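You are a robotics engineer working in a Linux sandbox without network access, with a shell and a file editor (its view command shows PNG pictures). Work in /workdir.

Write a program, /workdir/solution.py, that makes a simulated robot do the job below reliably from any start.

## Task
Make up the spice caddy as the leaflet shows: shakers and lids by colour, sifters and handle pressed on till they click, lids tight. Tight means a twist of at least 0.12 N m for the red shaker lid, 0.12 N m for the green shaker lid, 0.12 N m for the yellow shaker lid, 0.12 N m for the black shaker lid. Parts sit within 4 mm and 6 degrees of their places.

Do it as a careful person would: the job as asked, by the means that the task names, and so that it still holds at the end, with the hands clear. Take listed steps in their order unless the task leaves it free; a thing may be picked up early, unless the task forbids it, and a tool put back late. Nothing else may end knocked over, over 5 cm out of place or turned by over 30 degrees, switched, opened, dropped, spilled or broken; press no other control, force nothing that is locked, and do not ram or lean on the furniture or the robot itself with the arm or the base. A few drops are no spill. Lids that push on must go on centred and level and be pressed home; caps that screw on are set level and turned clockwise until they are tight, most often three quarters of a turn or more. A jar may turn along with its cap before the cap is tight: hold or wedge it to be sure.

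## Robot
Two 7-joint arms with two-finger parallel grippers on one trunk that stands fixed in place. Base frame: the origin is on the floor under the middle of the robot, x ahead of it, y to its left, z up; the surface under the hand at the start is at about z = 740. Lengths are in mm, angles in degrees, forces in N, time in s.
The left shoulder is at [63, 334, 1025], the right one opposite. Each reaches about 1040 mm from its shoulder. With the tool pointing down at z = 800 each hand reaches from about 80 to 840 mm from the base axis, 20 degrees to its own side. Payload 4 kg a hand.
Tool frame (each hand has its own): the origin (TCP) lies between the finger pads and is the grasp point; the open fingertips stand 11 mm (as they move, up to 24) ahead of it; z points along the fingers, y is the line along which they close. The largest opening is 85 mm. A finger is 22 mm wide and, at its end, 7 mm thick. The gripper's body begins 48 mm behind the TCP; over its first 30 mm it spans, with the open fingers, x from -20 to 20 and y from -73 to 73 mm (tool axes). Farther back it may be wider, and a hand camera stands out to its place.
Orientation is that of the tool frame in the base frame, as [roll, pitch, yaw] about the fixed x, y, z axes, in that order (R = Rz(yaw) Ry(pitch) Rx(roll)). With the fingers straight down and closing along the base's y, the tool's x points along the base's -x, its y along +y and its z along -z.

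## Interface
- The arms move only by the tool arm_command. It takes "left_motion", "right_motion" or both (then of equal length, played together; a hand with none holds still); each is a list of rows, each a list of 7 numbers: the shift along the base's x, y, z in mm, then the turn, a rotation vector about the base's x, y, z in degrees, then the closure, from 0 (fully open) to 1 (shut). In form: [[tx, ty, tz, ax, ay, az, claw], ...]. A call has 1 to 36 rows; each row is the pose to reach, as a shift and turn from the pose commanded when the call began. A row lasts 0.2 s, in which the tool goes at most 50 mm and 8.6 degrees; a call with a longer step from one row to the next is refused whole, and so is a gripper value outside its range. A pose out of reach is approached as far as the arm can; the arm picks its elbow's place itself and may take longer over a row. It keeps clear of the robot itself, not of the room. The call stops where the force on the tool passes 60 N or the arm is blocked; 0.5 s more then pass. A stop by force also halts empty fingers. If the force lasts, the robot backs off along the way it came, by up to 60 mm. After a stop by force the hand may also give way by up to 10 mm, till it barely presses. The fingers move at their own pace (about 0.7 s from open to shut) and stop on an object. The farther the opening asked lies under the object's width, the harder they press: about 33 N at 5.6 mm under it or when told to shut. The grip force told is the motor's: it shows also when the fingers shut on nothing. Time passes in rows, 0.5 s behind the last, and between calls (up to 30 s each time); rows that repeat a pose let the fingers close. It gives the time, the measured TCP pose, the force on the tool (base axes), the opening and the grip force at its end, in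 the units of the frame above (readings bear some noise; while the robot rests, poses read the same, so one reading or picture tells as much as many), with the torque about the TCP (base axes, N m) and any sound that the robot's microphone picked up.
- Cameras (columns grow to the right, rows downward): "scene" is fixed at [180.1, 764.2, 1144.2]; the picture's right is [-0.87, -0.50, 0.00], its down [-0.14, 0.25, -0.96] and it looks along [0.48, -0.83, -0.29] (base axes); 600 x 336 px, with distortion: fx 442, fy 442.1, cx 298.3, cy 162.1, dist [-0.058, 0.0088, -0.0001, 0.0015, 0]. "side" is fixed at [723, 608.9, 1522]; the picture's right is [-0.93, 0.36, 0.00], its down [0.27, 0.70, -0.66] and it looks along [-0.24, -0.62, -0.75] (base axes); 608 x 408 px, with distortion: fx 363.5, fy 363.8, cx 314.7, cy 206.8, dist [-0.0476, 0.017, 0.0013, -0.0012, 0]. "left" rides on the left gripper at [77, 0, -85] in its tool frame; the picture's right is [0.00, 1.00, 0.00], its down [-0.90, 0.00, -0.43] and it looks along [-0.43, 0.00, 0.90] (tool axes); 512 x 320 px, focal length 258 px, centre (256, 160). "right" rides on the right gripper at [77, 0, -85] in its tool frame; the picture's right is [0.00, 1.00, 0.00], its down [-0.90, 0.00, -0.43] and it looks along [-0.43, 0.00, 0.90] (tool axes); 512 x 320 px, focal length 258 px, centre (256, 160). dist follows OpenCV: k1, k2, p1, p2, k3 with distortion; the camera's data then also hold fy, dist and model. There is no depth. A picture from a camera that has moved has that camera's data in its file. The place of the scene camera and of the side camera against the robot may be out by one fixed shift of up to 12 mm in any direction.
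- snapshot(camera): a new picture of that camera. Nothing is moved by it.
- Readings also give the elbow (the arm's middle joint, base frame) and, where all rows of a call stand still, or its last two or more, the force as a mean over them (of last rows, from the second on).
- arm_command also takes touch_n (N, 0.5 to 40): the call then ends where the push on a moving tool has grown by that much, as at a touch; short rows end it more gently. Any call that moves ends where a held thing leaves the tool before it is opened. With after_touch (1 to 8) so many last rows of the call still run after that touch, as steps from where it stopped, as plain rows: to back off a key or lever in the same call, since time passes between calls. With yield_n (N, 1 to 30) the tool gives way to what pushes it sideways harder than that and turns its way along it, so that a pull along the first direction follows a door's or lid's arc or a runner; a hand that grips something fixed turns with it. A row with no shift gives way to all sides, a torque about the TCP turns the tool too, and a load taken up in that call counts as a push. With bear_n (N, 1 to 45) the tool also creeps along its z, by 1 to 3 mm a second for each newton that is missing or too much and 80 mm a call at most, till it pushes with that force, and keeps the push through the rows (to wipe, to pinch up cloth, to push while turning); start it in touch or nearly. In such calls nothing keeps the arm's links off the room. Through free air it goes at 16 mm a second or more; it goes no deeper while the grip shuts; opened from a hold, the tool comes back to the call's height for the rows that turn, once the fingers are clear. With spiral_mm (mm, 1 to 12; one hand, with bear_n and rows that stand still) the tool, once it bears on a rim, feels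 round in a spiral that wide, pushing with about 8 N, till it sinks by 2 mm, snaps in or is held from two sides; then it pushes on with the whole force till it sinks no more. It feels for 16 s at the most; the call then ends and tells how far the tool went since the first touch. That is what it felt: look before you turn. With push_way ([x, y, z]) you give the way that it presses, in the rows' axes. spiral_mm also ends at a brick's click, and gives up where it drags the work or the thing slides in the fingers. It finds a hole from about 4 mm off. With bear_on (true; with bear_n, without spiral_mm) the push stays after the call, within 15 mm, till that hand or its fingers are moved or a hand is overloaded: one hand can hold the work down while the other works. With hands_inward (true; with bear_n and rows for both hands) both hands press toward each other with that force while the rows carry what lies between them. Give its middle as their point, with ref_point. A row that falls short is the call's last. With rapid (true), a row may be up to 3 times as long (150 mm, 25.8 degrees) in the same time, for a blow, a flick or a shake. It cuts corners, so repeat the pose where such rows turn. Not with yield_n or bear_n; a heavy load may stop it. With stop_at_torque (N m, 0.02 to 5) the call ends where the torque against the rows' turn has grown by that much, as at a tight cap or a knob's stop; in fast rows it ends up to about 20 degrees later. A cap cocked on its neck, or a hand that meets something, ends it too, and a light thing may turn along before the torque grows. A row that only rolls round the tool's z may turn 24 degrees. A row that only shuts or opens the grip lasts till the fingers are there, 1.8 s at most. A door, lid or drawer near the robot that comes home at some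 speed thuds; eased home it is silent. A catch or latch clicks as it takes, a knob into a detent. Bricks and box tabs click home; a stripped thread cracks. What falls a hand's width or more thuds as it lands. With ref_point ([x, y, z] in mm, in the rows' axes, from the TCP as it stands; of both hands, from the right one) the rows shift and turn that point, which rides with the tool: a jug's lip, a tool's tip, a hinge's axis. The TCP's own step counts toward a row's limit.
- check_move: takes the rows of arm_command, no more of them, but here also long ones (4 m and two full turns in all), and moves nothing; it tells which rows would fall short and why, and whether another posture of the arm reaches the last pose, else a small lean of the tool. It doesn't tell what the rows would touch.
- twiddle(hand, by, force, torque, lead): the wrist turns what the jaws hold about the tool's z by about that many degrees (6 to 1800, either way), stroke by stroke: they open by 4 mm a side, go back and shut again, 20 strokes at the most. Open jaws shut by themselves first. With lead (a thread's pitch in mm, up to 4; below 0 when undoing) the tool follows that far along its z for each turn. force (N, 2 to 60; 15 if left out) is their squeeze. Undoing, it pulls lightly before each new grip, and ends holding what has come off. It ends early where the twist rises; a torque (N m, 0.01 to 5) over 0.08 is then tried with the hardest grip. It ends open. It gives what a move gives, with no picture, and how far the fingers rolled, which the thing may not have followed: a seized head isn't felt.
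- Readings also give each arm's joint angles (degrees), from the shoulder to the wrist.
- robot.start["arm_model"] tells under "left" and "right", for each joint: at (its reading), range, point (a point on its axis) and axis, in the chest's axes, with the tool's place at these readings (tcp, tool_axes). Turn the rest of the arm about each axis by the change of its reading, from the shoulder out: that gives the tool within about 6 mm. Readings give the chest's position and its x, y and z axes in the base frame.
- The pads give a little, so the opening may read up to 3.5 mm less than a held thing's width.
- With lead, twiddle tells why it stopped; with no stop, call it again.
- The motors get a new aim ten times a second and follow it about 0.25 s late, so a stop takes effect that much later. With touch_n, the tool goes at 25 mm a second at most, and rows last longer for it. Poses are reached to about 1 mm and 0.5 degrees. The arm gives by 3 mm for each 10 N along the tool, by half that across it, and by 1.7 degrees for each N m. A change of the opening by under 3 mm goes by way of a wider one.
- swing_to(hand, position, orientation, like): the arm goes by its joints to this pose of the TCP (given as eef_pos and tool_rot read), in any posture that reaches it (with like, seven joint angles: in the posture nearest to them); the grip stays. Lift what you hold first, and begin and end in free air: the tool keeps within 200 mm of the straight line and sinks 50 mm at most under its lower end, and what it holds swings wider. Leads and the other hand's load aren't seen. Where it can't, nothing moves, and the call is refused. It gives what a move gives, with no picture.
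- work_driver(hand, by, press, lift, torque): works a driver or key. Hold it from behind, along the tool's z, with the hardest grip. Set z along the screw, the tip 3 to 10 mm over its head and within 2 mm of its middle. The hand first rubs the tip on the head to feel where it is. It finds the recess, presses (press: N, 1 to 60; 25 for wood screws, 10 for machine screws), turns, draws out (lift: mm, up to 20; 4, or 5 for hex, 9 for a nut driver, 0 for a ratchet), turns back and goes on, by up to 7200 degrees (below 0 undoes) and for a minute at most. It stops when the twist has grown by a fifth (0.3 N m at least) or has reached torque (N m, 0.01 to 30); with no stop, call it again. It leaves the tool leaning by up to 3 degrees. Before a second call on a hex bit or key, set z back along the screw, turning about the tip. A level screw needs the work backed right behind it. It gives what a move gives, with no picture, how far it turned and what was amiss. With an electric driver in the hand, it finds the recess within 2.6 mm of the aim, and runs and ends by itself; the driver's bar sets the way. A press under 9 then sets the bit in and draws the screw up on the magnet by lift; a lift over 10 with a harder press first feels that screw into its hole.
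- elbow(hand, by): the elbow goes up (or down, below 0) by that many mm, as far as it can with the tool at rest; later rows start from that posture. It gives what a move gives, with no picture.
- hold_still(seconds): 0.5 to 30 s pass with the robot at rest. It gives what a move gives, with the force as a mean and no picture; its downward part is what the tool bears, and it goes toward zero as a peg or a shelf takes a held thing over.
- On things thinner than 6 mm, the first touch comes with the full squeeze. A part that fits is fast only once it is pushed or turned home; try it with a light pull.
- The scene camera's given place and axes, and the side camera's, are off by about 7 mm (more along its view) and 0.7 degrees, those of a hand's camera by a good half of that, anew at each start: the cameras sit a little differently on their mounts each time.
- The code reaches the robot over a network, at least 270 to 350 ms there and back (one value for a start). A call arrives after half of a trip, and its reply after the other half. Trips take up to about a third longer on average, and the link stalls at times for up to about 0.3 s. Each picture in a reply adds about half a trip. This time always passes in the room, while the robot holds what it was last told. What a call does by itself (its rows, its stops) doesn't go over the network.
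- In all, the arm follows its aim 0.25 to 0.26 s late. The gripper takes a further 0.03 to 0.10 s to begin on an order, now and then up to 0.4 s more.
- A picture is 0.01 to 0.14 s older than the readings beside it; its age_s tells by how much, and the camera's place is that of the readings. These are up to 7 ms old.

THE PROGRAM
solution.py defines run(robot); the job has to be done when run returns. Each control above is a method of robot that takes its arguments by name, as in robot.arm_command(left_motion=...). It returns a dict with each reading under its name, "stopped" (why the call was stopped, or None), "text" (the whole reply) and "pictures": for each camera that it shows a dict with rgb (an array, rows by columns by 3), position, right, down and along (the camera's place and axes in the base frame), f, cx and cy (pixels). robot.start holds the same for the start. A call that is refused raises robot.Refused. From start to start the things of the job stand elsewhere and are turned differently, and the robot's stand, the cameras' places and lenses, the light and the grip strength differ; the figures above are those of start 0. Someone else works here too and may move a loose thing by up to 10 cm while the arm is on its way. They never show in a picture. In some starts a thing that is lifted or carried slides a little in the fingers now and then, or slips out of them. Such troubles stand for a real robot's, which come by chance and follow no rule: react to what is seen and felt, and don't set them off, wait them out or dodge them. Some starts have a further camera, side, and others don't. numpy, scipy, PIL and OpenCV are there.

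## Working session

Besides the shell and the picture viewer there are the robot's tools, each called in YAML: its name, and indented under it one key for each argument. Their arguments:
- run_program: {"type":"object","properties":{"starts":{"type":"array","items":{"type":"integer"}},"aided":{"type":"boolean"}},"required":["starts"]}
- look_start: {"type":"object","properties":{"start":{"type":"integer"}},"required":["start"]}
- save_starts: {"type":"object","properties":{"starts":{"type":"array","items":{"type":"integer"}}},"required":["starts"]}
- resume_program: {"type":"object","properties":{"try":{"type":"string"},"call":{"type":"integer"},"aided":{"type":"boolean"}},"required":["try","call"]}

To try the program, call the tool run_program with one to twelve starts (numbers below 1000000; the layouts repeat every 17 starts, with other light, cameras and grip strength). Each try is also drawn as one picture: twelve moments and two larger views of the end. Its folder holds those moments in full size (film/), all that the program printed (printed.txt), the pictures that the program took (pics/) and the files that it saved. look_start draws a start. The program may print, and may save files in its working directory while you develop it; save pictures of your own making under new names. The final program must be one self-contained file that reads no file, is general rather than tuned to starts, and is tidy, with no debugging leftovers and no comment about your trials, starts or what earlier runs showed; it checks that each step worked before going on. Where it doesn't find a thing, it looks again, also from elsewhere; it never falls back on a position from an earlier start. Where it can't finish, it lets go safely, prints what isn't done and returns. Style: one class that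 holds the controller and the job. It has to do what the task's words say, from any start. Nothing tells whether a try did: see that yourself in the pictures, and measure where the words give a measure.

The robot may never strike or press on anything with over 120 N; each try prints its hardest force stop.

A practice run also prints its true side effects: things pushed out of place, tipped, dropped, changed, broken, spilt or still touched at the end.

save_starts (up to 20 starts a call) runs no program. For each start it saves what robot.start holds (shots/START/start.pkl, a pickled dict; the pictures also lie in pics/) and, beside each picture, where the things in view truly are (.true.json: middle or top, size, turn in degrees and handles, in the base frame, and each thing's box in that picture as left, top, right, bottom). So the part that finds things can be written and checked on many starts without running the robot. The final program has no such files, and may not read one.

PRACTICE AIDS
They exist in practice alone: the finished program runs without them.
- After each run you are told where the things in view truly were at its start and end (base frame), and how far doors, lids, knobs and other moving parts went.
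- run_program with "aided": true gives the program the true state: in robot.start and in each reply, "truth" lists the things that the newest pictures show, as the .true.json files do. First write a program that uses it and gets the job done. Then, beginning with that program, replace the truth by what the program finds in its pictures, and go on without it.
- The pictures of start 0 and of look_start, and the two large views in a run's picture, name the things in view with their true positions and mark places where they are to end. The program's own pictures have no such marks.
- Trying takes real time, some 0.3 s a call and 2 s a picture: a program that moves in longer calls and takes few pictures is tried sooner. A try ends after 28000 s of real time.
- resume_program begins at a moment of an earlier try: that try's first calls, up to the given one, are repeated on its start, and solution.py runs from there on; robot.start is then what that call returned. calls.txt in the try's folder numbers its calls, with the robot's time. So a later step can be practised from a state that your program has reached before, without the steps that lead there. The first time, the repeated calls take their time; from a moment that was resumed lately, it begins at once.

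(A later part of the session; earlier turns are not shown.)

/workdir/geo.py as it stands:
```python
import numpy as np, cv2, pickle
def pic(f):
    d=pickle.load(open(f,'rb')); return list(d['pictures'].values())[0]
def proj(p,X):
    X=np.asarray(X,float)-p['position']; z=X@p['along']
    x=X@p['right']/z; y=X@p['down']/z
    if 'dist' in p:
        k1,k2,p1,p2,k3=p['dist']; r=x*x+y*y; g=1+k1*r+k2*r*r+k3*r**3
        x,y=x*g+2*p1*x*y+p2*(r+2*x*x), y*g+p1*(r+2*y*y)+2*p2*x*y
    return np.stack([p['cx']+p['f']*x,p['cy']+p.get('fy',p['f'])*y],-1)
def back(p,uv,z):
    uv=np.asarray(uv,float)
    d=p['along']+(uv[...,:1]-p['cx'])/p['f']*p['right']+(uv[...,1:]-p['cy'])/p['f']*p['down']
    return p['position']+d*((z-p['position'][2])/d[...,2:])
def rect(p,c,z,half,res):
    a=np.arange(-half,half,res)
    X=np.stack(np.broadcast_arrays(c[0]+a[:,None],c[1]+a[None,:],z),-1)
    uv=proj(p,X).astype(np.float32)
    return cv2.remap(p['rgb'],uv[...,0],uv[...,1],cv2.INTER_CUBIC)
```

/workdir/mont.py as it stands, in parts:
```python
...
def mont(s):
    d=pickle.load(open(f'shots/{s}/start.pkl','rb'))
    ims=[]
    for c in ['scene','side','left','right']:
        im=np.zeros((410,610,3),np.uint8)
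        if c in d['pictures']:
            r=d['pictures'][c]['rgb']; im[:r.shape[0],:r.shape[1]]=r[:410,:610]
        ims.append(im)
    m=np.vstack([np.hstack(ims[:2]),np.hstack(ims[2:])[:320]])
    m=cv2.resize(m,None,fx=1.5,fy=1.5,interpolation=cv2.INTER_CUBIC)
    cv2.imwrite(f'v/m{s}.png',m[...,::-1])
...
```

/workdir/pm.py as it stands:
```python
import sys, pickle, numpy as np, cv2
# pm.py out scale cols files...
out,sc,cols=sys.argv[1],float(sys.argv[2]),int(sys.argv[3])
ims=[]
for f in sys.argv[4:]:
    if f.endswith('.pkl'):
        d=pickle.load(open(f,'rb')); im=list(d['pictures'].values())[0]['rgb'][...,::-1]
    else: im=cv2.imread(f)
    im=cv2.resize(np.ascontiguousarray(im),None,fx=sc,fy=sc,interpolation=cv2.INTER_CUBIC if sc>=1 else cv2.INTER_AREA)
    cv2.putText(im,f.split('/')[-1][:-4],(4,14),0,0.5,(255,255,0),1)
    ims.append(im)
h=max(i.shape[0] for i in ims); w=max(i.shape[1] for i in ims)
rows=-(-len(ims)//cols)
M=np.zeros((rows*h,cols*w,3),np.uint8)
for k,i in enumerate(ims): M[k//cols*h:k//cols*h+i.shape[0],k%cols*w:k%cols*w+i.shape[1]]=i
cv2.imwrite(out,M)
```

```bash
cd /workdir; python3 - <<'E'
import pickle,cv2,numpy as np
from geo import *
ims=[]
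for s,c,ctr in [(9,'side',(760,280,780)),(7,'side',(800,350,780)),(14,'side',(760,350,780)),(8,'side',(700,450,780)),(15,'side',(700,-280,760)),(13,'right',(620,-450,760)),(3,'right',(680,-400,760)),(8,'right',(650,-150,760)),(11,'left',(550,350,760))]:
    p=pickle.load(open(f'shots/{s}/start.pkl','rb'))['pictures'][c]
    u,v=proj(p,ctr)
    M=np.array([[2.6,0,250-2.6*u],[0,2.6,190-2.6*v]])
    im=cv2.warpAffine(p['rgb'],M,(500,380),flags=cv2.INTER_CUBIC)[...,::-1].copy()
    cv2.putText(im,str(s),(4,18),0,0.7,(255,255,0),2); ims.append(im)
cv2.imwrite('v/a.png',np.vstack([np.hstack(ims[i:i+3]) for i in (0,3,6)]))
E
```

```text
(no output)
```

View /workdir/v/a.png

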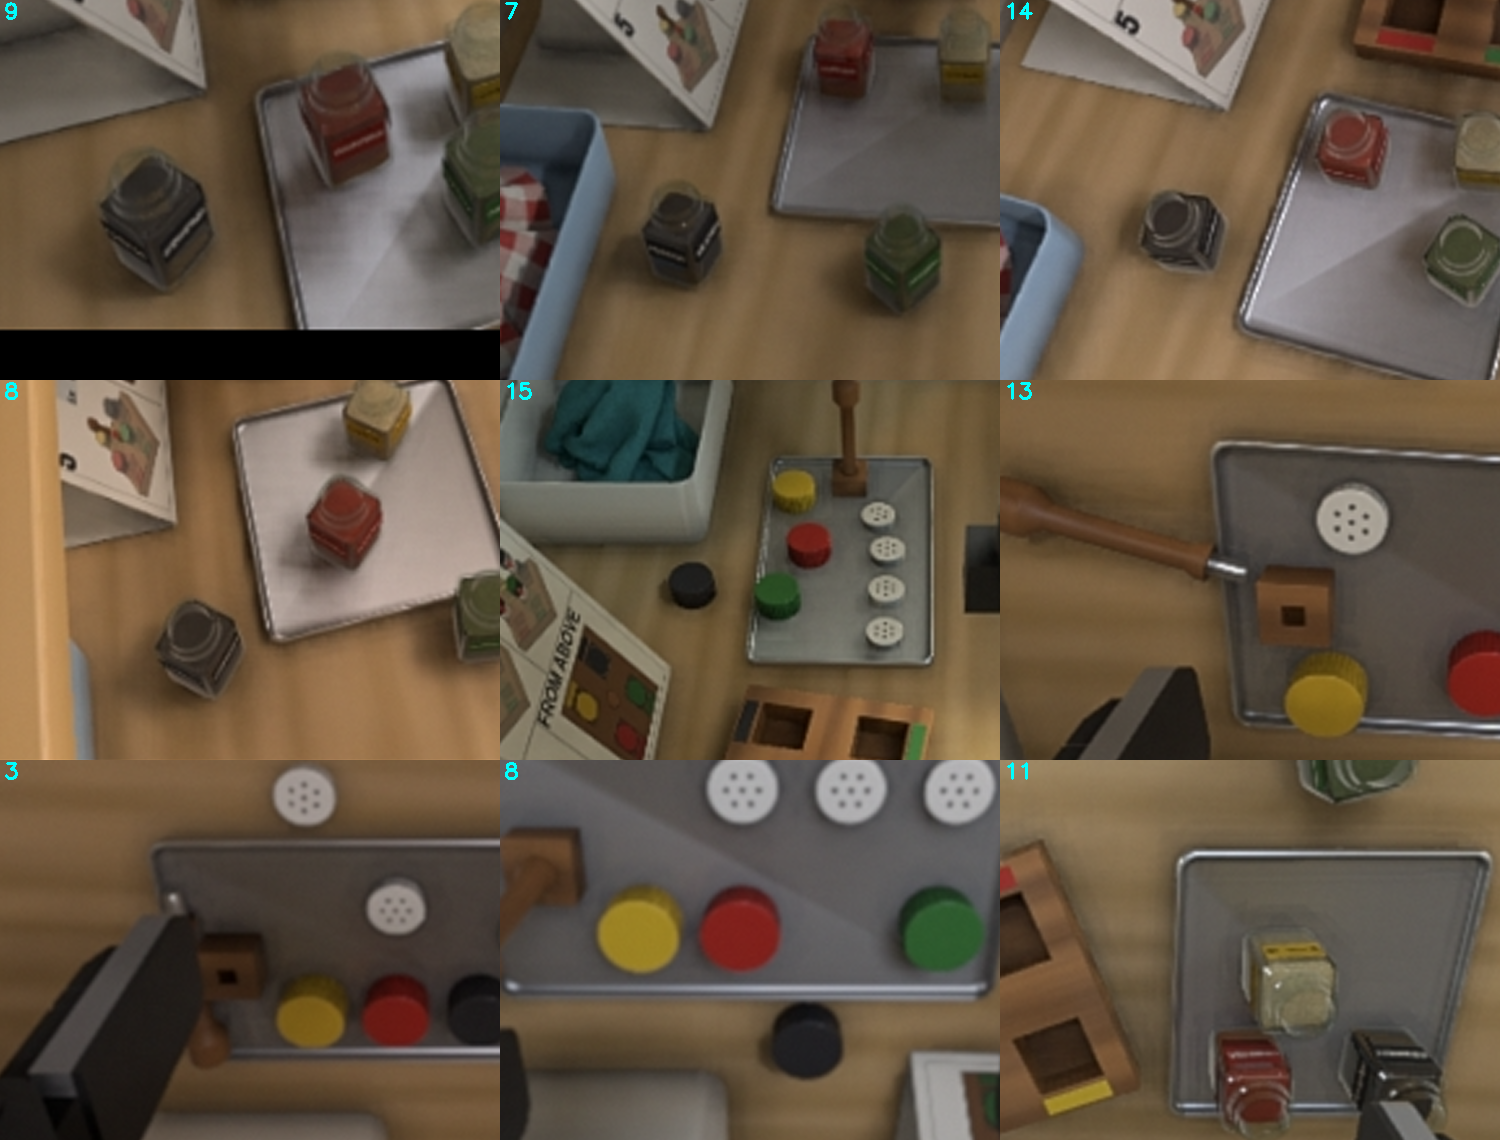

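```bash
cd /workdir; cat > ex_base.py <<'E'
import numpy as np, pickle, time
from scipy.spatial.transform import Rotation as Rot

def down(yaw, lean=0.0):
    return Rot.from_euler('z', yaw, degrees=True) * Rot.from_euler('y', lean, degrees=True) * Rot.from_euler('xyz', [180, 0, 180], degrees=True)

class C:
    def __init__(s, robot):
        s.r = robot; s.o = robot.start
        s.c = {h:(0 if s.o[h+'_grip_width']>84 else 1-s.o[h+'_grip_width']/85) for h in ('left','right')}
        s.T = {}
        s.truth(s.o)
    def truth(s,o):
        k=0
        for t in o.get('truth',[]):
            n=t['name']
            if n=='white sifter': n+=str(k); k+=1
            s.T[n]=t
    def pos(s,h): return np.array(s.o[h+'_eef_pos'],float)
    def rot(s,h): return Rot.from_euler('xyz', s.o[h+'_tool_rot'], degrees=True)
    def show(s,h,tag):
        o=s.o
        extra=[l for l in o['text'].split('\n') if not l.startswith(('t:','left','right','chest'))]
        print(tag,h[0],o['t'],o[h+'_eef_pos'],o[h+'_tool_rot'],'F',o[h+'_contact_force'],'T',o[h+'_ft_torque'],'J',np.round(o[h+'_joint angles']).astype(int).tolist(),'w',o[h+'_grip_width'],o[h+'_grasp_force'],extra or '')
    def rows(s,h,d,rv=(0,0,0),c=None,hold=0,step=40,tag='rows',**kw):
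        d=np.array(d,float); rv=np.array(rv,float); c = s.c[h] if c is None else c
        n = min(36-hold,max(1, int(np.ceil(max(np.linalg.norm(d)/step, np.linalg.norm(rv)/8)))))
        rows = [[float(x) for x in (*(d*k/n), *(rv*k/n), c)] for k in list(range(1, n+1))+[n]*hold]
        s.o = s.r.arm_command(**{h+'_motion': rows}, **kw); s.c[h]=c
        if tag: s.show(h,tag)
        return s.o
    def move(s, h, p, R=None, c=None, hold=1, fine=0, tag='move', **kw):
        R = R or s.rot(h)
        for i in range(1+fine):
            d=np.array(p,float)-s.pos(h); rv=(R*s.rot(h).inv()).as_rotvec(degrees=True)
            if i and np.linalg.norm(d)<.5: break
            s.rows(h,d,rv,c,hold,tag=None,**kw)
        if tag: s.show(h,tag)
    def grip(s,h,w):
        s.rows(h,(0,0,0),c=float(np.clip(1-w/85,0,1)),tag=f'grip{w}')
    def snap(s, h, name):
        o = s.r.snapshot(camera=h); o['read']={k:v for k,v in s.o.items() if k!='pictures'}
        pickle.dump(o, open(name+'.pkl','wb')); s.truth(o)
        return o
    def home(s):
        s.o=s.r.swing_to(hand='left',position=[450,300,980],orientation=[180,0,-90],like=[0,20,0,100,0,60,90]); s.show('left','swing')
        s.o=s.r.swing_to(hand='right',position=[450,-280,980],orientation=[180,0,90],like=[0,20,0,100,0,60,90]); s.show('right','swing')
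E
cat ex_base.py - > solution.py <<'E'
def run(robot):
    c=C(robot); c.home()
    cad=np.array(c.T['spice caddy']['centre']); yaw=c.T['spice caddy']['yaw']
    h='left'
    for w in (85,70,56,46,38,25,10,0):
        c.grip(h,w)
        if w in (85,56,38,0):
            c.move(h,[380,200,790],down(90),tag=None); c.move(h,[380,200,770],down(90),tag=None)
            c.rows(h,(0,0,-25),step=1.5,touch_n=2,tag='touch'); c.rows(h,(0,0,20),tag=None)
    c.grip(h,85)
    c.move(h,[450,300,900],down(90))
    c.move(h,[450,130,1000],down(90)*Rot.identity())
    R=Rot.from_euler('x',-90+25.5,degrees=True)*down(90)
    c.move(h,[450,130,1000],Rot.from_euler('x',-64.5,degrees=True)*down(90))
    c.move('right',[450,-150,900],down(-90))
    for k,(y,w) in enumerate([(-90,85),(-180,85),(-180,56),(-180,0),(-270,56)]):
        c.move('right',[450,-150,900],down(y),c=1-w/85,hold=3); c.snap('left',f'g{k}')
    c.move('right',[450,-280,980],down(-180)); c.move('right',[450,-280,980],down(-90))
    c.o=robot.elbow(hand='right',by=200); c.show('right','elbow'); print(c.o['right_elbow'])
    c.move(h,[450,200,900],down(90))
    Rz=Rot.from_euler('z',yaw,degrees=True)
    a=cad+Rz.apply([0,-46,0]); 
    print('rib',a)
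    c.move(h,[a[0],a[1],820],down(yaw+270),c=1-60/85,fine=1)
    c.move(h,[a[0],a[1],778],touch_n=5)
    c.grip(h,0)
    c.move(h,[a[0]-130,a[1],778],step=10)
    c.snap(h,'drag')
    c.move(h,[a[0]-130,a[1],778],down(yaw+270+40),step=10)
    c.grip(h,60)
    c.rows(h,(0,0,100))
    c.snap(h,'drag2')
E
```

```text
(no output)
```

run_program:
  starts: [15]
  aided: true

```text
start 15: the program ran to its end; ended at 101 s after 55 calls; force stops 0; side effects: none; picture: runs/004_start15/film.png
truly, at the start (base frame, mm): spice caddy middle [604.0, 10.0, 757.0], turned -99.0 degrees; paprika shaker middle [640.0, 207.0, 788.0], turned 56.0 degrees; oregano shaker middle [473.0, 248.0, 784.0], turned -35.0 degrees; garlic shaker middle [555.0, 209.0, 788.0], turned -89.0 degrees; pepper shaker middle [655.0, 322.0, 788.0], turned -63.0 degrees; white sifter middle [550.0, -180.0, 749.0], turned 90.0 degrees; red shaker lid middle [635.0, -302.0, 756.0], turned 90.0 degrees; white sifter middle [550.0, -240.0, 749.0], turned 90.0 degrees; green shaker lid middle [663.0, -225.0, 756.0], turned -96.0 degrees; white sifter middle [550.0, -300.0, 749.0], turned 90.0 degrees; yellow shaker lid middle [658.0, -389.0, 756.0], turned -120.0 degrees; white sifter middle [561.0, -355.0, 749.0], turned -99.0 degrees; black shaker lid middle [756.0, -243.0, 752.0], turned -46.0 degrees; caddy handle middle [595.0, -415.0, 819.0], turned 90.0 degrees; shaker tray middle [604.0, 256.0, 746.0], turned -91.0 degrees; lid tray middle [595.0, -300.0, 754.0], turned -90.0 degrees
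truly, at the end (base frame, mm): spice caddy middle [467.0, 37.0, 757.0], turned -64.0 degrees; paprika shaker middle [640.0, 207.0, 788.0], turned 56.0 degrees; oregano shaker middle [473.0, 250.0, 784.0], turned -38.0 degrees; garlic shaker middle [555.0, 209.0, 788.0], turned -89.0 degrees; pepper shaker middle [655.0, 322.0, 788.0], turned -63.0 degrees; white sifter middle [550.0, -180.0, 749.0], turned 90.0 degrees; red shaker lid middle [635.0, -302.0, 756.0], turned 90.0 degrees; white sifter middle [550.0, -240.0, 749.0], turned 90.0 degrees; green shaker lid middle [663.0, -225.0, 756.0], turned -96.0 degrees; white sifter middle [550.0, -300.0, 749.0], turned 90.0 degrees; yellow shaker lid middle [658.0, -389.0, 756.0], turned -120.0 degrees; white sifter middle [561.0, -355.0, 749.0], turned -99.0 degrees; black shaker lid middle [756.0, -243.0, 752.0], turned -46.0 degrees; caddy handle middle [595.0, -415.0, 819.0], turned 90.0 degrees; lid tray middle [595.0, -300.0, 754.0], turned -90.0 degrees; shaker tray middle [604.0, 256.0, 746.0], turned -91.0 degrees
, 0.0, 0.01] J [-30, 34, -26, 113, -58, 64, 136] w 84.7 0.1 
move r 56.5 [448.0, -151.1, 899.0] [-179.8, 0.0, 90.0] F [-0.2, 0.2, 0.0] T [-0.03, 0.0, -0.02] J [21, 26, -5, 103, 2, 52, 63] w 85.1 0.1 
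move r 58.2 [451.1, -149.7, 899.9] [-179.8, -0.1, 90.0] F [0.4, 0.3, 1.5] T [0.01, -0.02, 0.0] J [21, 26, -5, 102, 2, 52, 63] w 85.1 0.1 
move r 62.5 [450.4, -149.7, 900.6] [179.7, 0.0, 0.0] F [-0.7, 0.0, -0.3] T [0.02, -0.01, -0.02] J [38, 26, 19, 103, -10, 53, -15] w 85.1 0.0 
move r 64.5 [450.7, -149.8, 899.7] [-179.9, 0.2, 0.0] F [0.1, 0.0, 0.4] T [-0.01, -0.05, -0.01] J [38, 26, 18, 103, -10, 53, -14] w 56.1 0.0 
move r 66.5 [450.0, -149.7, 900.6] [179.7, 0.0, 0.1] F [0.4, -0.2, -0.1] T [0.01, -0.03, 0.0] J [38, 26, 19, 103, -10, 53, -15] w 0.3 26.4 
move r 70.8 [450.0, -149.7, 900.2] [-179.8, 0.1, -90.1] F [0.1, 0.1, -0.4] T [0.0, 0.0, 0.01] J [54, 30, 42, 104, -24, 56, -92] w 56.2 0.0 
move r 74.7 [450.8, -279.6, 980.0] [180.0, -0.2, -0.1] F [0.1, 0.0, 0.0] T [0.02, -0.01, -0.02] J [27, 16, 25, 102, -7, 64, 1] w 56.2 0.0 
move r 78.0 [449.5, -280.9, 980.8] [179.7, 0.2, 90.0] F [0.4, 0.0, 0.6] T [0.04, 0.01, 0.02] J [15, 15, 10, 102, -3, 63, 86] w 56.2 0.0 
elbow r 79.2 [449.3, -280.7, 980.3] [179.8, 0.2, 89.9] F [0.6, 0.6, -0.6] T [0.05, 0.03, 0.0] J [15, 15, 10, 102, -3, 63, 86] w 56.2 0.1 
[169.1, -305.8, 1428.5]
move l 82.0 [450.7, 199.2, 898.8] [-179.8, 0.0, -90.0] F [0.3, 1.0, -0.3] T [0.02, 0.0, -0.02] J [16, 24, -3, 106, 2, 50, 70] w 84.7 0.0 
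rib [558.56633633  17.19598539 757.        ]
move l 86.5 [558.4, 16.8, 820.5] [-179.8, 0.3, -9.1] F [0.5, 0.1, 0.0] T [0.01, -0.01, 0.01] J [41, 51, 17, 72, -15, 60, -12] w 60.3 0.1 
move l 89.2 [559.5, 16.5, 779.2] [-179.8, 0.3, -9.1] F [0.1, -0.2, -0.7] T [0.02, 0.0, -0.01] J [40, 54, 16, 73, -16, 55, -12] w 60.3 0.0 
grip0 l 91.1 [559.8, 16.9, 779.7] [-179.7, 0.3, -9.0] F [-3.4, 2.5, 2.1] T [0.41, -0.07, 0.19] J [40, 54, 16, 73, -16, 56, -12] w 43.6 36.0 
move l 94.9 [431.2, 15.6, 779.0] [-179.9, -0.6, -8.8] F [4.1, -0.4, 3.7] T [-0.06, -0.37, 0.02] J [51, 44, 17, 99, -17, 40, -16] w 43.6 35.8 
move l 97.4 [426.6, 17.1, 777.0] [179.9, 0.3, 29.8] F [0.5, -1.6, 3.6] T [-0.2, -0.31, -0.69] J [57, 45, 26, 99, -28, 42, -46] w 45.7 35.8 
grip60 l 99.5 [426.8, 17.4, 777.1] [179.9, 0.2, 29.1] F [0.6, 0.0, 0.0] T [-0.03, 0.01, -0.04] J [57, 45, 26, 99, -28, 42, -46] w 60.1 0.1 
rows l 100.9 [426.1, 18.0, 876.4] [179.8, 0.5, 30.8] F [0.2, 0.1, 0.5] T [0.03, 0.02, 0.02] J [60, 35, 31, 95, -22, 56, -52] w 60.1 0.0
```

```bash
cd /workdir; head -19 runs/004_start15/printed.txt | cut -c1-330; cd runs/004_start15;  python3 ../../pm.py ../../v/a.png 1.1 3 g0.pkl g1.pkl g2.pkl g3.pkl g4.pkl drag.pkl
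```

```text
swing l 3.7 [450.2, 300.1, 980.3] [179.9, -0.1, -90.0] F [0.8, -0.1, 0.7] T [-0.03, 0.01, -0.04] J [2, 15, -2, 101, 0, 64, 85] w 85.2 0.1 
swing r 9.8 [450.0, -279.6, 980.3] [-179.8, -0.1, 89.9] F [0.4, -0.2, 0.3] T [-0.02, -0.01, 0.0] J [6, 16, -1, 101, 0, 64, 82] w 85.1 0.0 
grip85 l 10.9 [450.2, 299.9, 980.2] [179.9, -0.1, -90.1] F [0.6, -0.1, -0.1] T [0.0, -0.02, 0.0] J [3, 15, -2, 101, 0, 64, 85] w 85.2 0.1 
touch l 18.2 [379.6, 200.6, 750.7] [-179.9, 0.0, -90.0] F [0.2, -0.4, 0.7] T [-0.02, 0.01, 0.03] J [20, 37, -2, 126, 5, 17, 63] w 85.2 0.0 ["stopped in row 15 (left hand): the force on the tool changed by as much as was asked; the commanded pose now lies on the row's line, as far along as the tool got"]
grip70 l 20.6 [379.5, 200.5, 771.6] [-179.9, 0.0, -90.0] F [0.0, 0.2, 0.0] T [0.05, 0.0, 0.0] J [20, 34, -3, 126, 5, 21, 63] w 70.3 0.1 
grip56 l 22.0 [379.5, 200.5, 771.6] [-179.9, 0.0, -90.0] F [0.0, 0.1, 0.1] T [0.04, 0.02, -0.01] J [20, 34, -3, 126, 5, 21, 63] w 56.2 0.0 
touch l 26.9 [380.9, 199.2, 759.8] [179.8, -0.2, -90.0] F [-0.1, -0.6, 0.2] T [0.03, -0.04, 0.01] J [19, 36, -4, 125, 5, 19, 63] w 56.2 0.0 ["stopped in row 8 (left hand): the force on the tool changed by as much as was asked; the commanded pose now lies on the row's line, as far along as the tool got"]
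grip46 l 29.2 [380.6, 199.9, 779.9] [179.6, 0.0, -90.0] F [-0.1, 0.4, 0.2] T [0.03, -0.01, -0.03] J [19, 33, -4, 125, 5, 23, 63] w 46.6 0.1 
grip38 l 30.4 [380.7, 199.9, 780.1] [179.6, 0.0, -90.0] F [-0.3, -0.1, -0.6] T [0.0, 0.02, 0.01] J [19, 33, -4, 125, 5, 23, 63] w 38.4 0.2 
touch l 35.1 [380.9, 200.4, 762.9] [179.9, -0.4, -90.0] F [0.3, 0.3, 0.3] T [0.02, -0.01, 0.05] J [18, 35, -4, 126, 6, 19, 63] w 38.4 0.1 ["stopped in row 7 (left hand): the force on the tool changed by as much as was asked; the commanded pose now lies on the row's line, as far along as the tool got"]
grip25 l 37.7 [380.7, 200.5, 782.7] [179.9, -0.4, -90.0] F [0.0, -0.2, -0.5] T [0.03, 0.03, 0.0] J [18, 32, -5, 125, 6, 23, 63] w 25.2 0.1 
grip10 l 39.0 [380.8, 200.5, 782.7] [179.9, -0.4, -90.0] F [-0.3, -0.4, -0.7] T [0.02, -0.01, -0.02] J [18, 32, -5, 125, 6, 23, 63] w 10.4 0.0 
grip0 l 40.4 [380.8, 200.5, 782.7] [179.9, -0.4, -90.0] F [-0.9, -0.5, 0.4] T [0.01, 0.04, -0.02] J [18, 32, -5, 125, 6, 23, 63] w 0.0 25.8 
touch l 45.0 [379.2, 200.4, 763.7] [-179.7, -0.2, -90.0] F [0.1, -0.5, 0.5] T [-0.02, -0.03, -0.03] J [19, 35, -4, 126, 7, 19, 62] w 0.0 26.1 ["stopped in row 7 (left hand): the force on the tool changed by as much as was asked; the commanded pose now lies on the row's line, as far along as the tool got"]
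grip85 l 47.8 [380.0, 200.7, 784.9] [-179.7, -0.2, -90.0] F [-0.9, -0.5, 0.3] T [0.0, -0.04, -0.01] J [18, 32, -5, 125, 6, 23, 62] w 84.7 0.1 
move l 49.9 [449.5, 301.1, 899.1] [179.8, -0.1, -90.0] F [0.0, 0.4, 0.1] T [0.0, -0.01, 0.03] J [-2, 22, -8, 109, 4, 49, 82] w 84.7 0.0 
move l 51.9 [449.4, 130.5, 1001.0] [-180.0, 0.1, -89.8] F [-0.5, -0.2, 0.3] T [-0.02, 0.01, -0.01] J [18, 21, -13, 90, 5, 70, 58] w 84.7 0.0 
move l 54.7 [450.7, 128.4, 999.3] [179.6, -64.5, -89.8] F [-0.1, -1.4, 0.2] T [-0.03, 0.0, 0.01] J [-30, 34, -26, 113, -58, 64, 136] w 84.7 0.1 
move r 56.5 [448.0, -151.1, 899.0] [-179.8, 0.0, 90.0] F [-0.2, 0.2, 0.0] T [-0.03, 0.0, -0.02] J [21, 26, -5, 103, 2, 52, 63] w 85.1 0.1 
```

View /workdir/v/a.png

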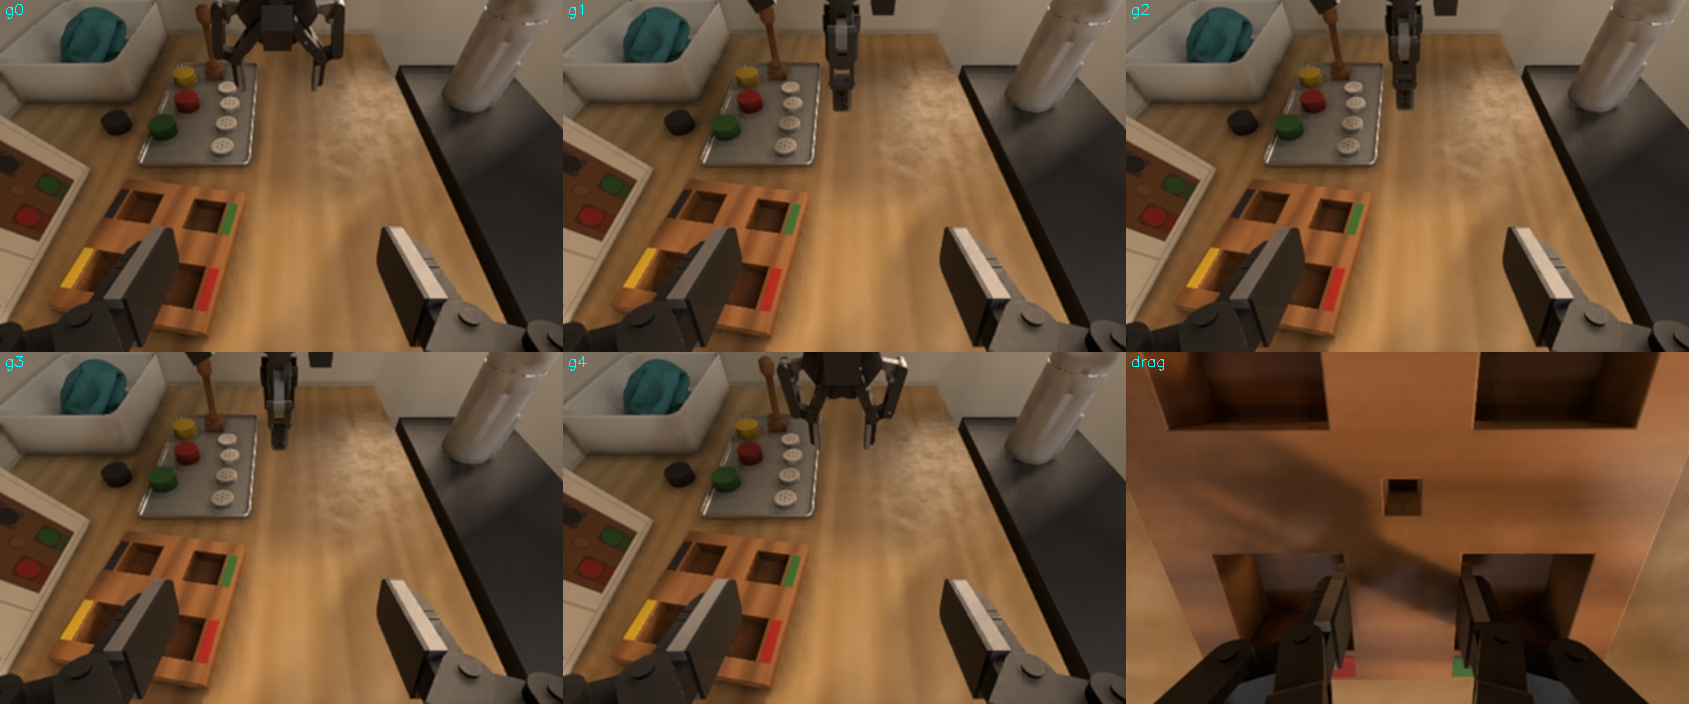

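```bash
cd /workdir; cat ex_base.py - > solution.py <<'E'
def run(robot):
    c=C(robot); c.home()
    cad=np.array(c.T['spice caddy']['centre']); yaw=c.T['spice caddy']['yaw']
    T=dict(c.T)
    h='left'
    c.move(h,[450,130,1000],Rot.from_euler('x',-80,degrees=True)*down(90),tag=None)
    for k,(y,w) in enumerate([(-90,85),(-90,56),(-180,56)]):
        c.move('right',[450,-130,870],down(y),c=1-w/85,hold=3,tag=None); c.snap('left',f'g{k}')
    c.move('right',[450,-280,980],down(-90),tag=None)
    c.move(h,[450,200,950],down(90),tag=None)
    Rz=Rot.from_euler('z',yaw+90,degrees=True)
    P={'red':(-46,46,0),'green':(-46,-46,0),'yellow':(46,46,0),'black':(46,-46,0)}
    P={k:cad+Rz.apply(v) for k,v in P.items()}
    for name,col in [('oregano','green'),('garlic','yellow')]:
        t=T[name+' shaker']; p=t['centre']; z0=t['foot_top_z'][0]
        y=(t['yaw']-45)%90+45
        if name=='garlic': y+=90
        c.move(h,[p[0],p[1],900],down(y),c=1-62/85,fine=1); c.snap(h,name)
        c.move(h,[p[0],p[1],z0+58],step=15); c.grip(h,0); c.snap(h,name+'_held')
        c.move(h,[p[0],p[1],900])
        q=P[col]
        c.move(h,[q[0],q[1],900],down((yaw-45)%90+45),tag=None)
        c.move(h,[q[0],q[1],838],fine=3); c.snap(h,name+'_over')
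        c.rows(h,(0,0,-45),step=3,touch_n=4,tag='insert')
        c.grip(h,56); c.rows(h,(0,0,100)); c.snap(h,name+'_done')
    c.move(h,[450,300,950],down(90),tag=None)
    h='right'
    for k,col in enumerate(['green','yellow']):
        t=T[f'white sifter{k}']; p=t['centre']; z0=t['foot_top_z'][0]
        c.move(h,[p[0],p[1],880],down(-90),c=1-50/85,tag=None)
        c.move(h,[p[0],p[1],z0+25],step=15,fine=1); c.grip(h,0); c.snap(h,f'sifter{k}_held')
        c.move(h,[p[0],p[1],880],tag=None)
        q=P[col]
        c.move(h,[q[0],q[1],880],down(yaw),tag=None)
        c.move(h,[q[0],q[1],866],fine=3); c.snap(h,f'sifter{k}_over')
        c.rows(h,(0,0,-25),step=1.5,touch_n=2,tag='touch')
        for i in range(12):
            o=c.rows(h,(0,0,-1.2),hold=2,tag='press')
            if 'click' in o['text'] or o[h+'_contact_force'][2]>45: break
        c.grip(h,56); c.rows(h,(0,0,50)); c.snap(h,f'sifter{k}_done')
    for col in ['green']:
        t=T[col+' shaker lid']; p=t['centre']; z0=t['foot_top_z'][0]
        c.move(h,[p[0],p[1],880],down(-90),c=1-56/85,tag=None)
        c.move(h,[p[0],p[1],z0+29],step=15,fine=1); c.grip(h,0); c.snap(h,f'{col}_held')
        c.move(h,[p[0],p[1],885],tag=None)
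        q=P[col]
        c.move(h,[q[0],q[1],885],down(-120),tag=None)
        c.move(h,[q[0],q[1],872],fine=3); c.snap(h,f'{col}_over')
        c.rows(h,(0,0,-35),step=1.5,touch_n=3,tag='touch')
        for i in range(2):
            c.o=robot.twiddle(hand=h,by=720,force=20,torque=0.2,lead=3); c.show(h,'twiddle'); print(c.o.keys())
        c.grip(h,60); c.rows(h,(0,0,50)); c.snap(h,f'{col}_done')
    t=T['caddy handle']; p=t['centre']
    c.move(h,[p[0],p[1],940],down(-90),c=1-46/85,tag=None)
    c.move(h,[p[0],p[1],885],step=15,fine=1); c.grip(h,0); c.snap(h,f'handle_held')
    c.rows(h,(0,0,50),step=10)
    c.move(h,[cad[0],cad[1]-150,935],down(yaw),tag=None)
    c.move(h,[cad[0],cad[1],935],down(yaw),tag=None)
    c.move(h,[cad[0],cad[1],917],fine=3); c.snap(h,f'handle_over')
    c.rows(h,(0,0,-30),step=1.5,touch_n=3,tag='touch')
    c.rows(h,(0,0,0),hold=2,bear_n=30,spiral_mm=4,tag='spiral')
    c.grip(h,60); c.rows(h,(0,0,50)); c.snap(h,f'handle_done')
E
```

```text
(no output)
```

run_program:
  starts: [15]
  aided: true

```text
start 15: the program ran to its end; ended at 270 s after 133 calls; force stops 0; side effects: none; picture: runs/005_start15/film.png
truly, at the start (base frame, mm): spice caddy middle [604.0, 10.0, 757.0], turned -99.0 degrees; paprika shaker middle [640.0, 207.0, 788.0], turned 56.0 degrees; oregano shaker middle [473.0, 248.0, 784.0], turned -35.0 degrees; garlic shaker middle [555.0, 209.0, 788.0], turned -89.0 degrees; pepper shaker middle [655.0, 322.0, 788.0], turned -63.0 degrees; white sifter middle [550.0, -180.0, 749.0], turned 90.0 degrees; red shaker lid middle [635.0, -302.0, 756.0], turned 90.0 degrees; white sifter middle [550.0, -240.0, 749.0], turned 90.0 degrees; green shaker lid middle [663.0, -225.0, 756.0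], turned -96.0 degrees; white sifter middle [550.0, -300.0, 749.0], turned 90.0 degrees; yellow shaker lid middle [658.0, -389.0, 756.0], turned -120.0 degrees; white sifter middle [561.0, -355.0, 749.0], turned -99.0 degrees; black shaker lid middle [756.0, -243.0, 752.0], turned -46.0 degrees; caddy handle middle [595.0, -415.0, 819.0], turned 90.0 degrees; shaker tray middle [604.0, 256.0, 746.0], turned -91.0 degrees; lid tray middle [595.0, -300.0, 754.0], turned -90.0 degrees
truly, at the end (base frame, mm): spice caddy middle [608.0, 4.0, 757.0], turned -109.0 degrees; paprika shaker middle [640.0, 207.0, 788.0], turned 56.0 degrees; oregano shaker middle [550.0, -25.0, 792.0], turned -19.0 degrees; garlic shaker middle [667.0, 34.0, 792.0], turned 161.0 degrees; pepper shaker middle [655.0, 322.0, 788.0], turned -63.0 degrees; white sifter middle [550.0, -25.0, 834.0], turned 71.0 degrees; red shaker lid middle [635.0, -302.0, 756.0], turned 90.0 degrees; white sifter middle [667.0, 34.0, 835.0], turned 72.0 degrees; green shaker lid middle [550.0, -25.0, 831.0], turned -133.0 degrees; white sifter middle [550.0, -300.0, 749.0], turned 90.0 degrees; yellow shaker lid middle [658.0, -389.0, 756.0], turned -120.0 degrees; white sifter middle [561.0, -355.0, 749.0], turned -99.0 degrees; black shaker lid middle [756.0, -243.0, 752.0], turned -46.0 degrees; caddy handle middle [605.0, 11.0, 847.0], turned 80.0 degrees; shaker tray middle [604.0, 256.0, 746.0], turned -91.0 degrees; caddy leaflet middle [862.0, 74.0, 873.0], turned -91.0 degrees
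_torque', 'right_grip_width', 'right_grasp_force', 'right_joint angles', 'right_elbow', 'chest position', 'chest axes', 'fingers rolled', 'strokes', 'truth', 'pictures'])
twiddle r 224.5 [550.4, -26.2, 844.5] [179.8, 0.8, -74.7] F [0.1, 0.5, -0.6] T [-0.01, -0.01, -0.01] J [46, 49, 30, 75, -26, 63, -88] w 69.5 0.0 ['fingers rolled: 2.0', 'strokes: 2', 'stopped: the twist at the wrist rose to the torque asked for']
dict_keys(['stopped', 'text', 't', 'left_eef_pos', 'left_tool_rot', 'left_contact_force', 'left_mean force', 'left_ft_torque', 'left_grip_width', 'left_grasp_force', 'left_joint angles', 'left_elbow', 'right_eef_pos', 'right_tool_rot', 'right_contact_force', 'right_mean force', 'right_ft_torque', 'right_grip_width', 'right_grasp_force', 'right_joint angles', 'right_elbow', 'chest position', 'chest axes', 'fingers rolled', 'strokes', 'truth', 'pictures'])
grip60 r 225.7 [550.4, -26.2, 844.5] [179.8, 0.8, -74.7] F [0.1, -0.7, 0.2] T [0.0, 0.0, 0.01] J [46, 49, 30, 75, -26, 63, -88] w 60.7 0.0 
rows r 226.9 [550.4, -27.6, 895.3] [179.9, 0.8, -74.7] F [-0.1, 0.5, 0.1] T [0.03, 0.01, -0.01] J [47, 45, 31, 72, -24, 69, -90] w 60.4 0.0 
move r 235.7 [595.6, -415.2, 885.0] [179.8, 0.0, 89.9] F [0.5, 0.0, 0.6] T [-0.01, -0.01, 0.0] J [-14, 40, -8, 80, 6, 60, 95] w 46.9 0.1 
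grip0 r 237.1 [595.5, -415.2, 885.1] [179.8, 0.0, 89.9] F [-0.3, 0.1, 0.4] T [-0.01, 0.0, 0.01] J [-14, 40, -8, 80, 6, 60, 95] w 29.7 35.7 
rows r 239.4 [595.4, -415.1, 934.9] [179.8, 0.0, 89.9] F [0.2, -0.2, -0.4] T [0.01, -0.01, -0.04] J [-14, 37, -8, 76, 6, 68, 95] w 29.7 36.3 
move r 246.1 [604.3, 10.2, 917.2] [-179.9, 0.1, 81.2] F [-0.3, -0.6, 0.1] T [-0.03, -0.01, 0.0] J [30, 53, -6, 48, 5, 80, 47] w 29.7 35.9 
touch r 248.8 [605.2, 10.8, 912.0] [180.0, 0.1, 81.2] F [0.2, -0.3, 0.8] T [0.03, -0.02, -0.03] J [30, 53, -6, 48, 5, 79, 47] w 29.7 35.7 ["stopped in row 7 (right hand): the force on the tool changed by as much as was asked; the commanded pose now lies on the row's line, as far along as the tool got"]
spiral r 266.2 [604.1, 12.0, 908.6] [179.3, -0.3, 79.9] F [0.7, -1.0, 7.9] T [-0.01, -0.13, 0.03] J [30, 52, -6, 50, 5, 77, 45] w 29.7 36.0 ['the right tool went since the first touch: [-1.0, 1.0, -3.2]']
grip60 r 268.0 [604.0, 11.9, 908.6] [179.3, -0.3, 79.9] F [0.6, 0.9, -0.5] T [-0.01, 0.0, -0.03] J [30, 52, -6, 50, 5, 77, 45] w 60.7 0.0 
rows r 269.2 [602.1, 11.1, 950.8] [180.0, -0.4, 80.9] F [0.0, 0.1, -0.1] T [0.01, 0.0, 0.03] J [30, 51, -6, 44, 5, 84, 47] w 60.2 0.0
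```

```bash
cd /workdir; cat > short.sh <<'E'
sed -e 's/ J \[[^]]*\]//' -e 's/\["stopped in row \([0-9]*\) ([a-z ]*): the force on the tool changed.*/TOUCH \1/' -e 's/, /,/g' -e '/^dict_keys/d' "$@" | cut -c1-260
E
sh short.sh runs/005_start15/printed.txt | sed -n '3,52p'; cd runs/005_start15;  python3 ../../pm.py ../../v/a.png 1.0 4 g0.pkl g1.pkl g2.pkl oregano.pkl oregano_held.pkl oregano_over.pkl garlic_done.pkl sifter0_held.pkl sifter0_over.pkl sifter1_done.pkl green_held.pkl green_over.pkl green_done.pkl handle_held.pkl handle_over.pkl handle_done.pkl
```

```text
move l 30.5 [472.7,248.0,900.1] [179.7,-0.2,-125.1] F [0.6,0.0,0.3] T [-0.02,0.01,-0.01] w 62.3 0.2 
move l 33.4 [471.8,249.0,798.9] [179.7,-0.2,-125.0] F [1.0,-0.3,0.2] T [0.0,-0.04,-0.01] w 62.3 0.1 
grip0 l 35.3 [472.1,248.9,799.3] [179.7,-0.2,-125.0] F [-0.7,-0.4,3.5] T [0.0,0.03,0.02] w 46.2 35.3 
move l 37.4 [472.0,246.6,898.1] [179.7,-0.2,-125.0] F [0.0,0.5,-1.7] T [0.0,0.02,0.01] w 46.2 35.3 
move l 45.1 [551.3,-28.9,838.0] [-179.9,0.0,-99.2] F [-0.2,0.0,-1.6] T [-0.02,0.02,0.02] w 46.2 35.5 
insert l 48.8 [551.4,-29.2,807.4] [-179.9,-0.1,-99.2] F [-0.7,-0.5,0.4] T [0.03,0.05,0.01] w 46.2 35.3 TOUCH 12
grip56 l 50.0 [551.4,-29.2,807.3] [-179.9,-0.1,-99.2] F [0.3,-0.1,-0.3] T [-0.01,0.0,0.01] w 56.5 0.2 
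rows l 51.5 [550.6,-27.9,907.9] [-179.9,-0.1,-99.3] F [-0.7,0.2,-0.1] T [0.02,-0.02,0.01] w 55.8 0.0 
move l 56.8 [554.8,208.5,898.4] [-179.8,0.1,0.7] F [-0.7,0.1,0.4] T [-0.01,-0.01,0.0] w 62.4 0.1 
move l 59.6 [555.9,209.7,801.2] [-179.8,0.1,0.7] F [0.4,-0.5,-0.2] T [0.02,0.01,-0.01] w 62.1 0.0 
grip0 l 61.6 [556.0,209.5,801.7] [-179.8,0.1,0.7] F [0.0,-1.0,-0.1] T [0.0,0.01,-0.01] w 46.0 35.7 
move l 63.6 [555.9,208.8,902.3] [-179.8,0.1,0.7] F [0.6,-0.6,-1.2] T [-0.03,-0.01,0.02] w 46.0 35.9 
move l 71.0 [656.7,47.8,837.9] [180.0,0.1,-98.8] F [0.9,-0.3,-1.7] T [0.01,0.03,0.01] w 46.0 35.6 
insert l 73.4 [658.3,47.8,829.5] [-179.9,0.1,-98.8] F [-0.3,0.0,0.4] T [0.01,0.01,-0.04] w 46.0 35.1 TOUCH 5
grip56 l 74.6 [657.7,48.8,829.5] [-179.9,0.1,-98.8] F [0.1,0.8,-0.7] T [-0.02,0.01,0.02] w 56.4 0.1 
rows l 76.0 [659.0,47.8,930.7] [-179.9,0.1,-98.8] F [-0.2,0.4,-0.8] T [-0.06,0.0,0.0] w 56.4 0.1 
move r 85.2 [550.1,-179.8,769.3] [180.0,0.2,90.0] F [-0.3,0.3,0.7] T [-0.05,0.0,0.01] w 50.6 0.1 
grip0 r 86.4 [550.1,-179.8,769.2] [180.0,0.2,90.0] F [-0.8,0.5,-0.6] T [-0.04,0.02,0.02] w 38.2 35.4 
move r 95.4 [551.5,-28.7,865.8] [-179.7,-0.4,81.1] F [0.1,-0.4,0.0] T [0.02,-0.01,0.0] w 38.2 35.6 
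touch r 98.7 [552.1,-29.2,854.6] [-179.7,-0.4,81.1] F [-0.6,-1.8,0.5] T [-0.01,0.0,0.0] w 38.2 36.1 TOUCH 10
press r 100.1 [552.2,-29.3,854.5] [-179.7,-0.3,81.1] F [-0.6,-0.5,3.2] T [-0.01,-0.01,0.0] w 38.2 36.0 
press r 101.5 [552.2,-29.3,854.4] [-179.8,-0.3,81.1] F [-0.5,0.3,3.6] T [-0.02,-0.02,-0.01] w 38.2 35.4 
press r 102.9 [552.4,-29.1,854.3] [-179.8,-0.4,81.1] F [-1.5,-1.4,7.9] T [-0.11,0.0,0.0] w 38.2 35.9 
press r 104.3 [552.6,-28.9,854.3] [-179.9,-0.4,81.0] F [-2.0,-1.7,8.3] T [-0.01,-0.01,0.0] w 38.2 36.1 
press r 105.8 [552.5,-29.0,854.2] [-180.0,-0.5,81.0] F [-1.4,-0.8,10.6] T [-0.08,0.06,0.01] w 38.2 35.2 
press r 107.2 [552.0,-29.0,853.3] [-180.0,-0.2,81.0] F [-0.7,-1.8,10.9] T [-0.12,0.07,0.01] w 38.2 35.4 ['heard: snap']
press r 108.6 [552.1,-28.9,853.3] [-180.0,-0.2,81.0] F [-2.6,-2.6,12.3] T [-0.25,0.11,0.0] w 38.2 35.5 
press r 110.0 [552.2,-28.7,853.3] [-180.0,-0.2,81.0] F [-1.5,-2.9,12.5] T [-0.19,0.06,-0.01] w 38.2 35.5 
press r 111.4 [552.2,-28.6,853.3] [179.9,-0.4,81.0] F [-2.5,-3.5,16.6] T [-0.17,0.12,0.0] w 38.2 35.7 
press r 112.8 [552.6,-28.4,853.3] [179.9,-0.4,81.0] F [-2.7,-2.9,18.3] T [-0.25,0.18,0.05] w 38.2 35.9 
press r 114.3 [552.6,-28.3,853.3] [179.9,-0.4,81.0] F [-2.0,-3.3,18.7] T [-0.18,0.05,0.03] w 38.2 35.9 
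press r 115.7 [552.7,-28.2,853.3] [179.9,-0.5,81.1] F [-4.2,-3.8,20.9] T [-0.12,0.16,0.0] w 38.2 35.3 
grip56 r 117.8 [552.2,-28.4,853.4] [179.9,-0.5,81.1] F [0.4,-0.6,-0.1] T [0.01,0.0,0.01] w 56.6 0.2 
rows r 119.0 [550.5,-27.8,888.5] [-179.8,-0.2,81.1] F [-1.1,0.0,-0.2] T [-0.02,0.05,-0.02] w 56.6 0.0 
move r 125.7 [550.1,-240.5,769.9] [179.9,-0.3,89.9] F [-0.1,-0.7,-0.1] T [-0.01,-0.01,-0.03] w 49.8 0.0 
grip0 r 127.1 [549.8,-240.1,769.6] [179.7,0.1,89.9] F [-0.5,-0.3,0.1] T [0.03,0.02,0.0] w 38.1 36.3 
move r 136.8 [656.8,48.7,866.0] [-179.9,-0.3,81.2] F [-0.1,-0.2,-0.4] T [-0.02,-0.01,0.02] w 38.1 35.9 
touch r 138.9 [657.7,48.4,861.5] [-179.9,-0.2,81.2] F [-0.4,-0.1,0.1] T [0.03,0.02,-0.01] w 38.1 35.2 TOUCH 5
press r 140.4 [657.8,48.6,861.7] [-179.9,-0.3,81.2] F [0.0,-0.3,1.6] T [-0.02,0.02,-0.02] w 38.1 35.9 
press r 141.8 [657.5,48.4,861.3] [-179.9,-0.2,81.2] F [-0.4,-0.8,3.6] T [-0.02,0.02,-0.01] w 38.1 36.1 
press r 143.2 [657.5,48.3,861.0] [-179.8,-0.1,81.2] F [-1.2,-0.1,3.0] T [-0.04,0.09,-0.03] w 38.1 35.7 
press r 144.6 [657.3,48.1,857.5] [-179.9,-0.2,81.2] F [-1.0,-0.5,0.2] T [0.0,0.01,-0.02] w 38.1 35.6 
press r 146.0 [657.6,48.3,856.7] [-179.9,-0.3,81.2] F [0.6,-0.7,-0.1] T [-0.02,-0.01,-0.01] w 38.1 35.6 
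press r 147.4 [657.5,49.7,855.9] [-179.9,-0.2,81.2] F [-0.7,0.4,0.8] T [-0.05,0.0,0.03] w 38.1 36.0 
press r 148.8 [657.5,49.4,855.6] [-179.9,-0.2,81.2] F [-0.1,-1.3,1.7] T [0.0,0.01,0.0] w 38.1 36.1 
press r 150.3 [657.4,49.2,855.3] [179.9,-0.2,81.2] F [0.5,-1.8,2.9] T [-0.06,-0.04,0.0] w 38.1 35.7 
press r 151.7 [657.4,49.0,855.2] [-180.0,-0.2,81.2] F [-0.5,-1.8,4.3] T [-0.09,0.0,-0.02] w 38.1 35.8 
press r 153.1 [657.5,48.9,855.1] [-180.0,-0.3,81.2] F [-0.7,-2.0,4.8] T [-0.09,-0.02,0.0] w 38.1 35.9 
press r 154.5 [657.6,48.9,855.0] [179.9,-0.3,81.2] F [-1.4,-2.6,5.8] T [-0.09,0.0,-0.03] w 38.1 35.4 
press r 155.9 [657.7,49.6,855.0] [179.8,-0.3,81.2] F [-1.7,-2.7,8.7] T [-0.08,0.06,0.01] w 38.1 36.0 
```

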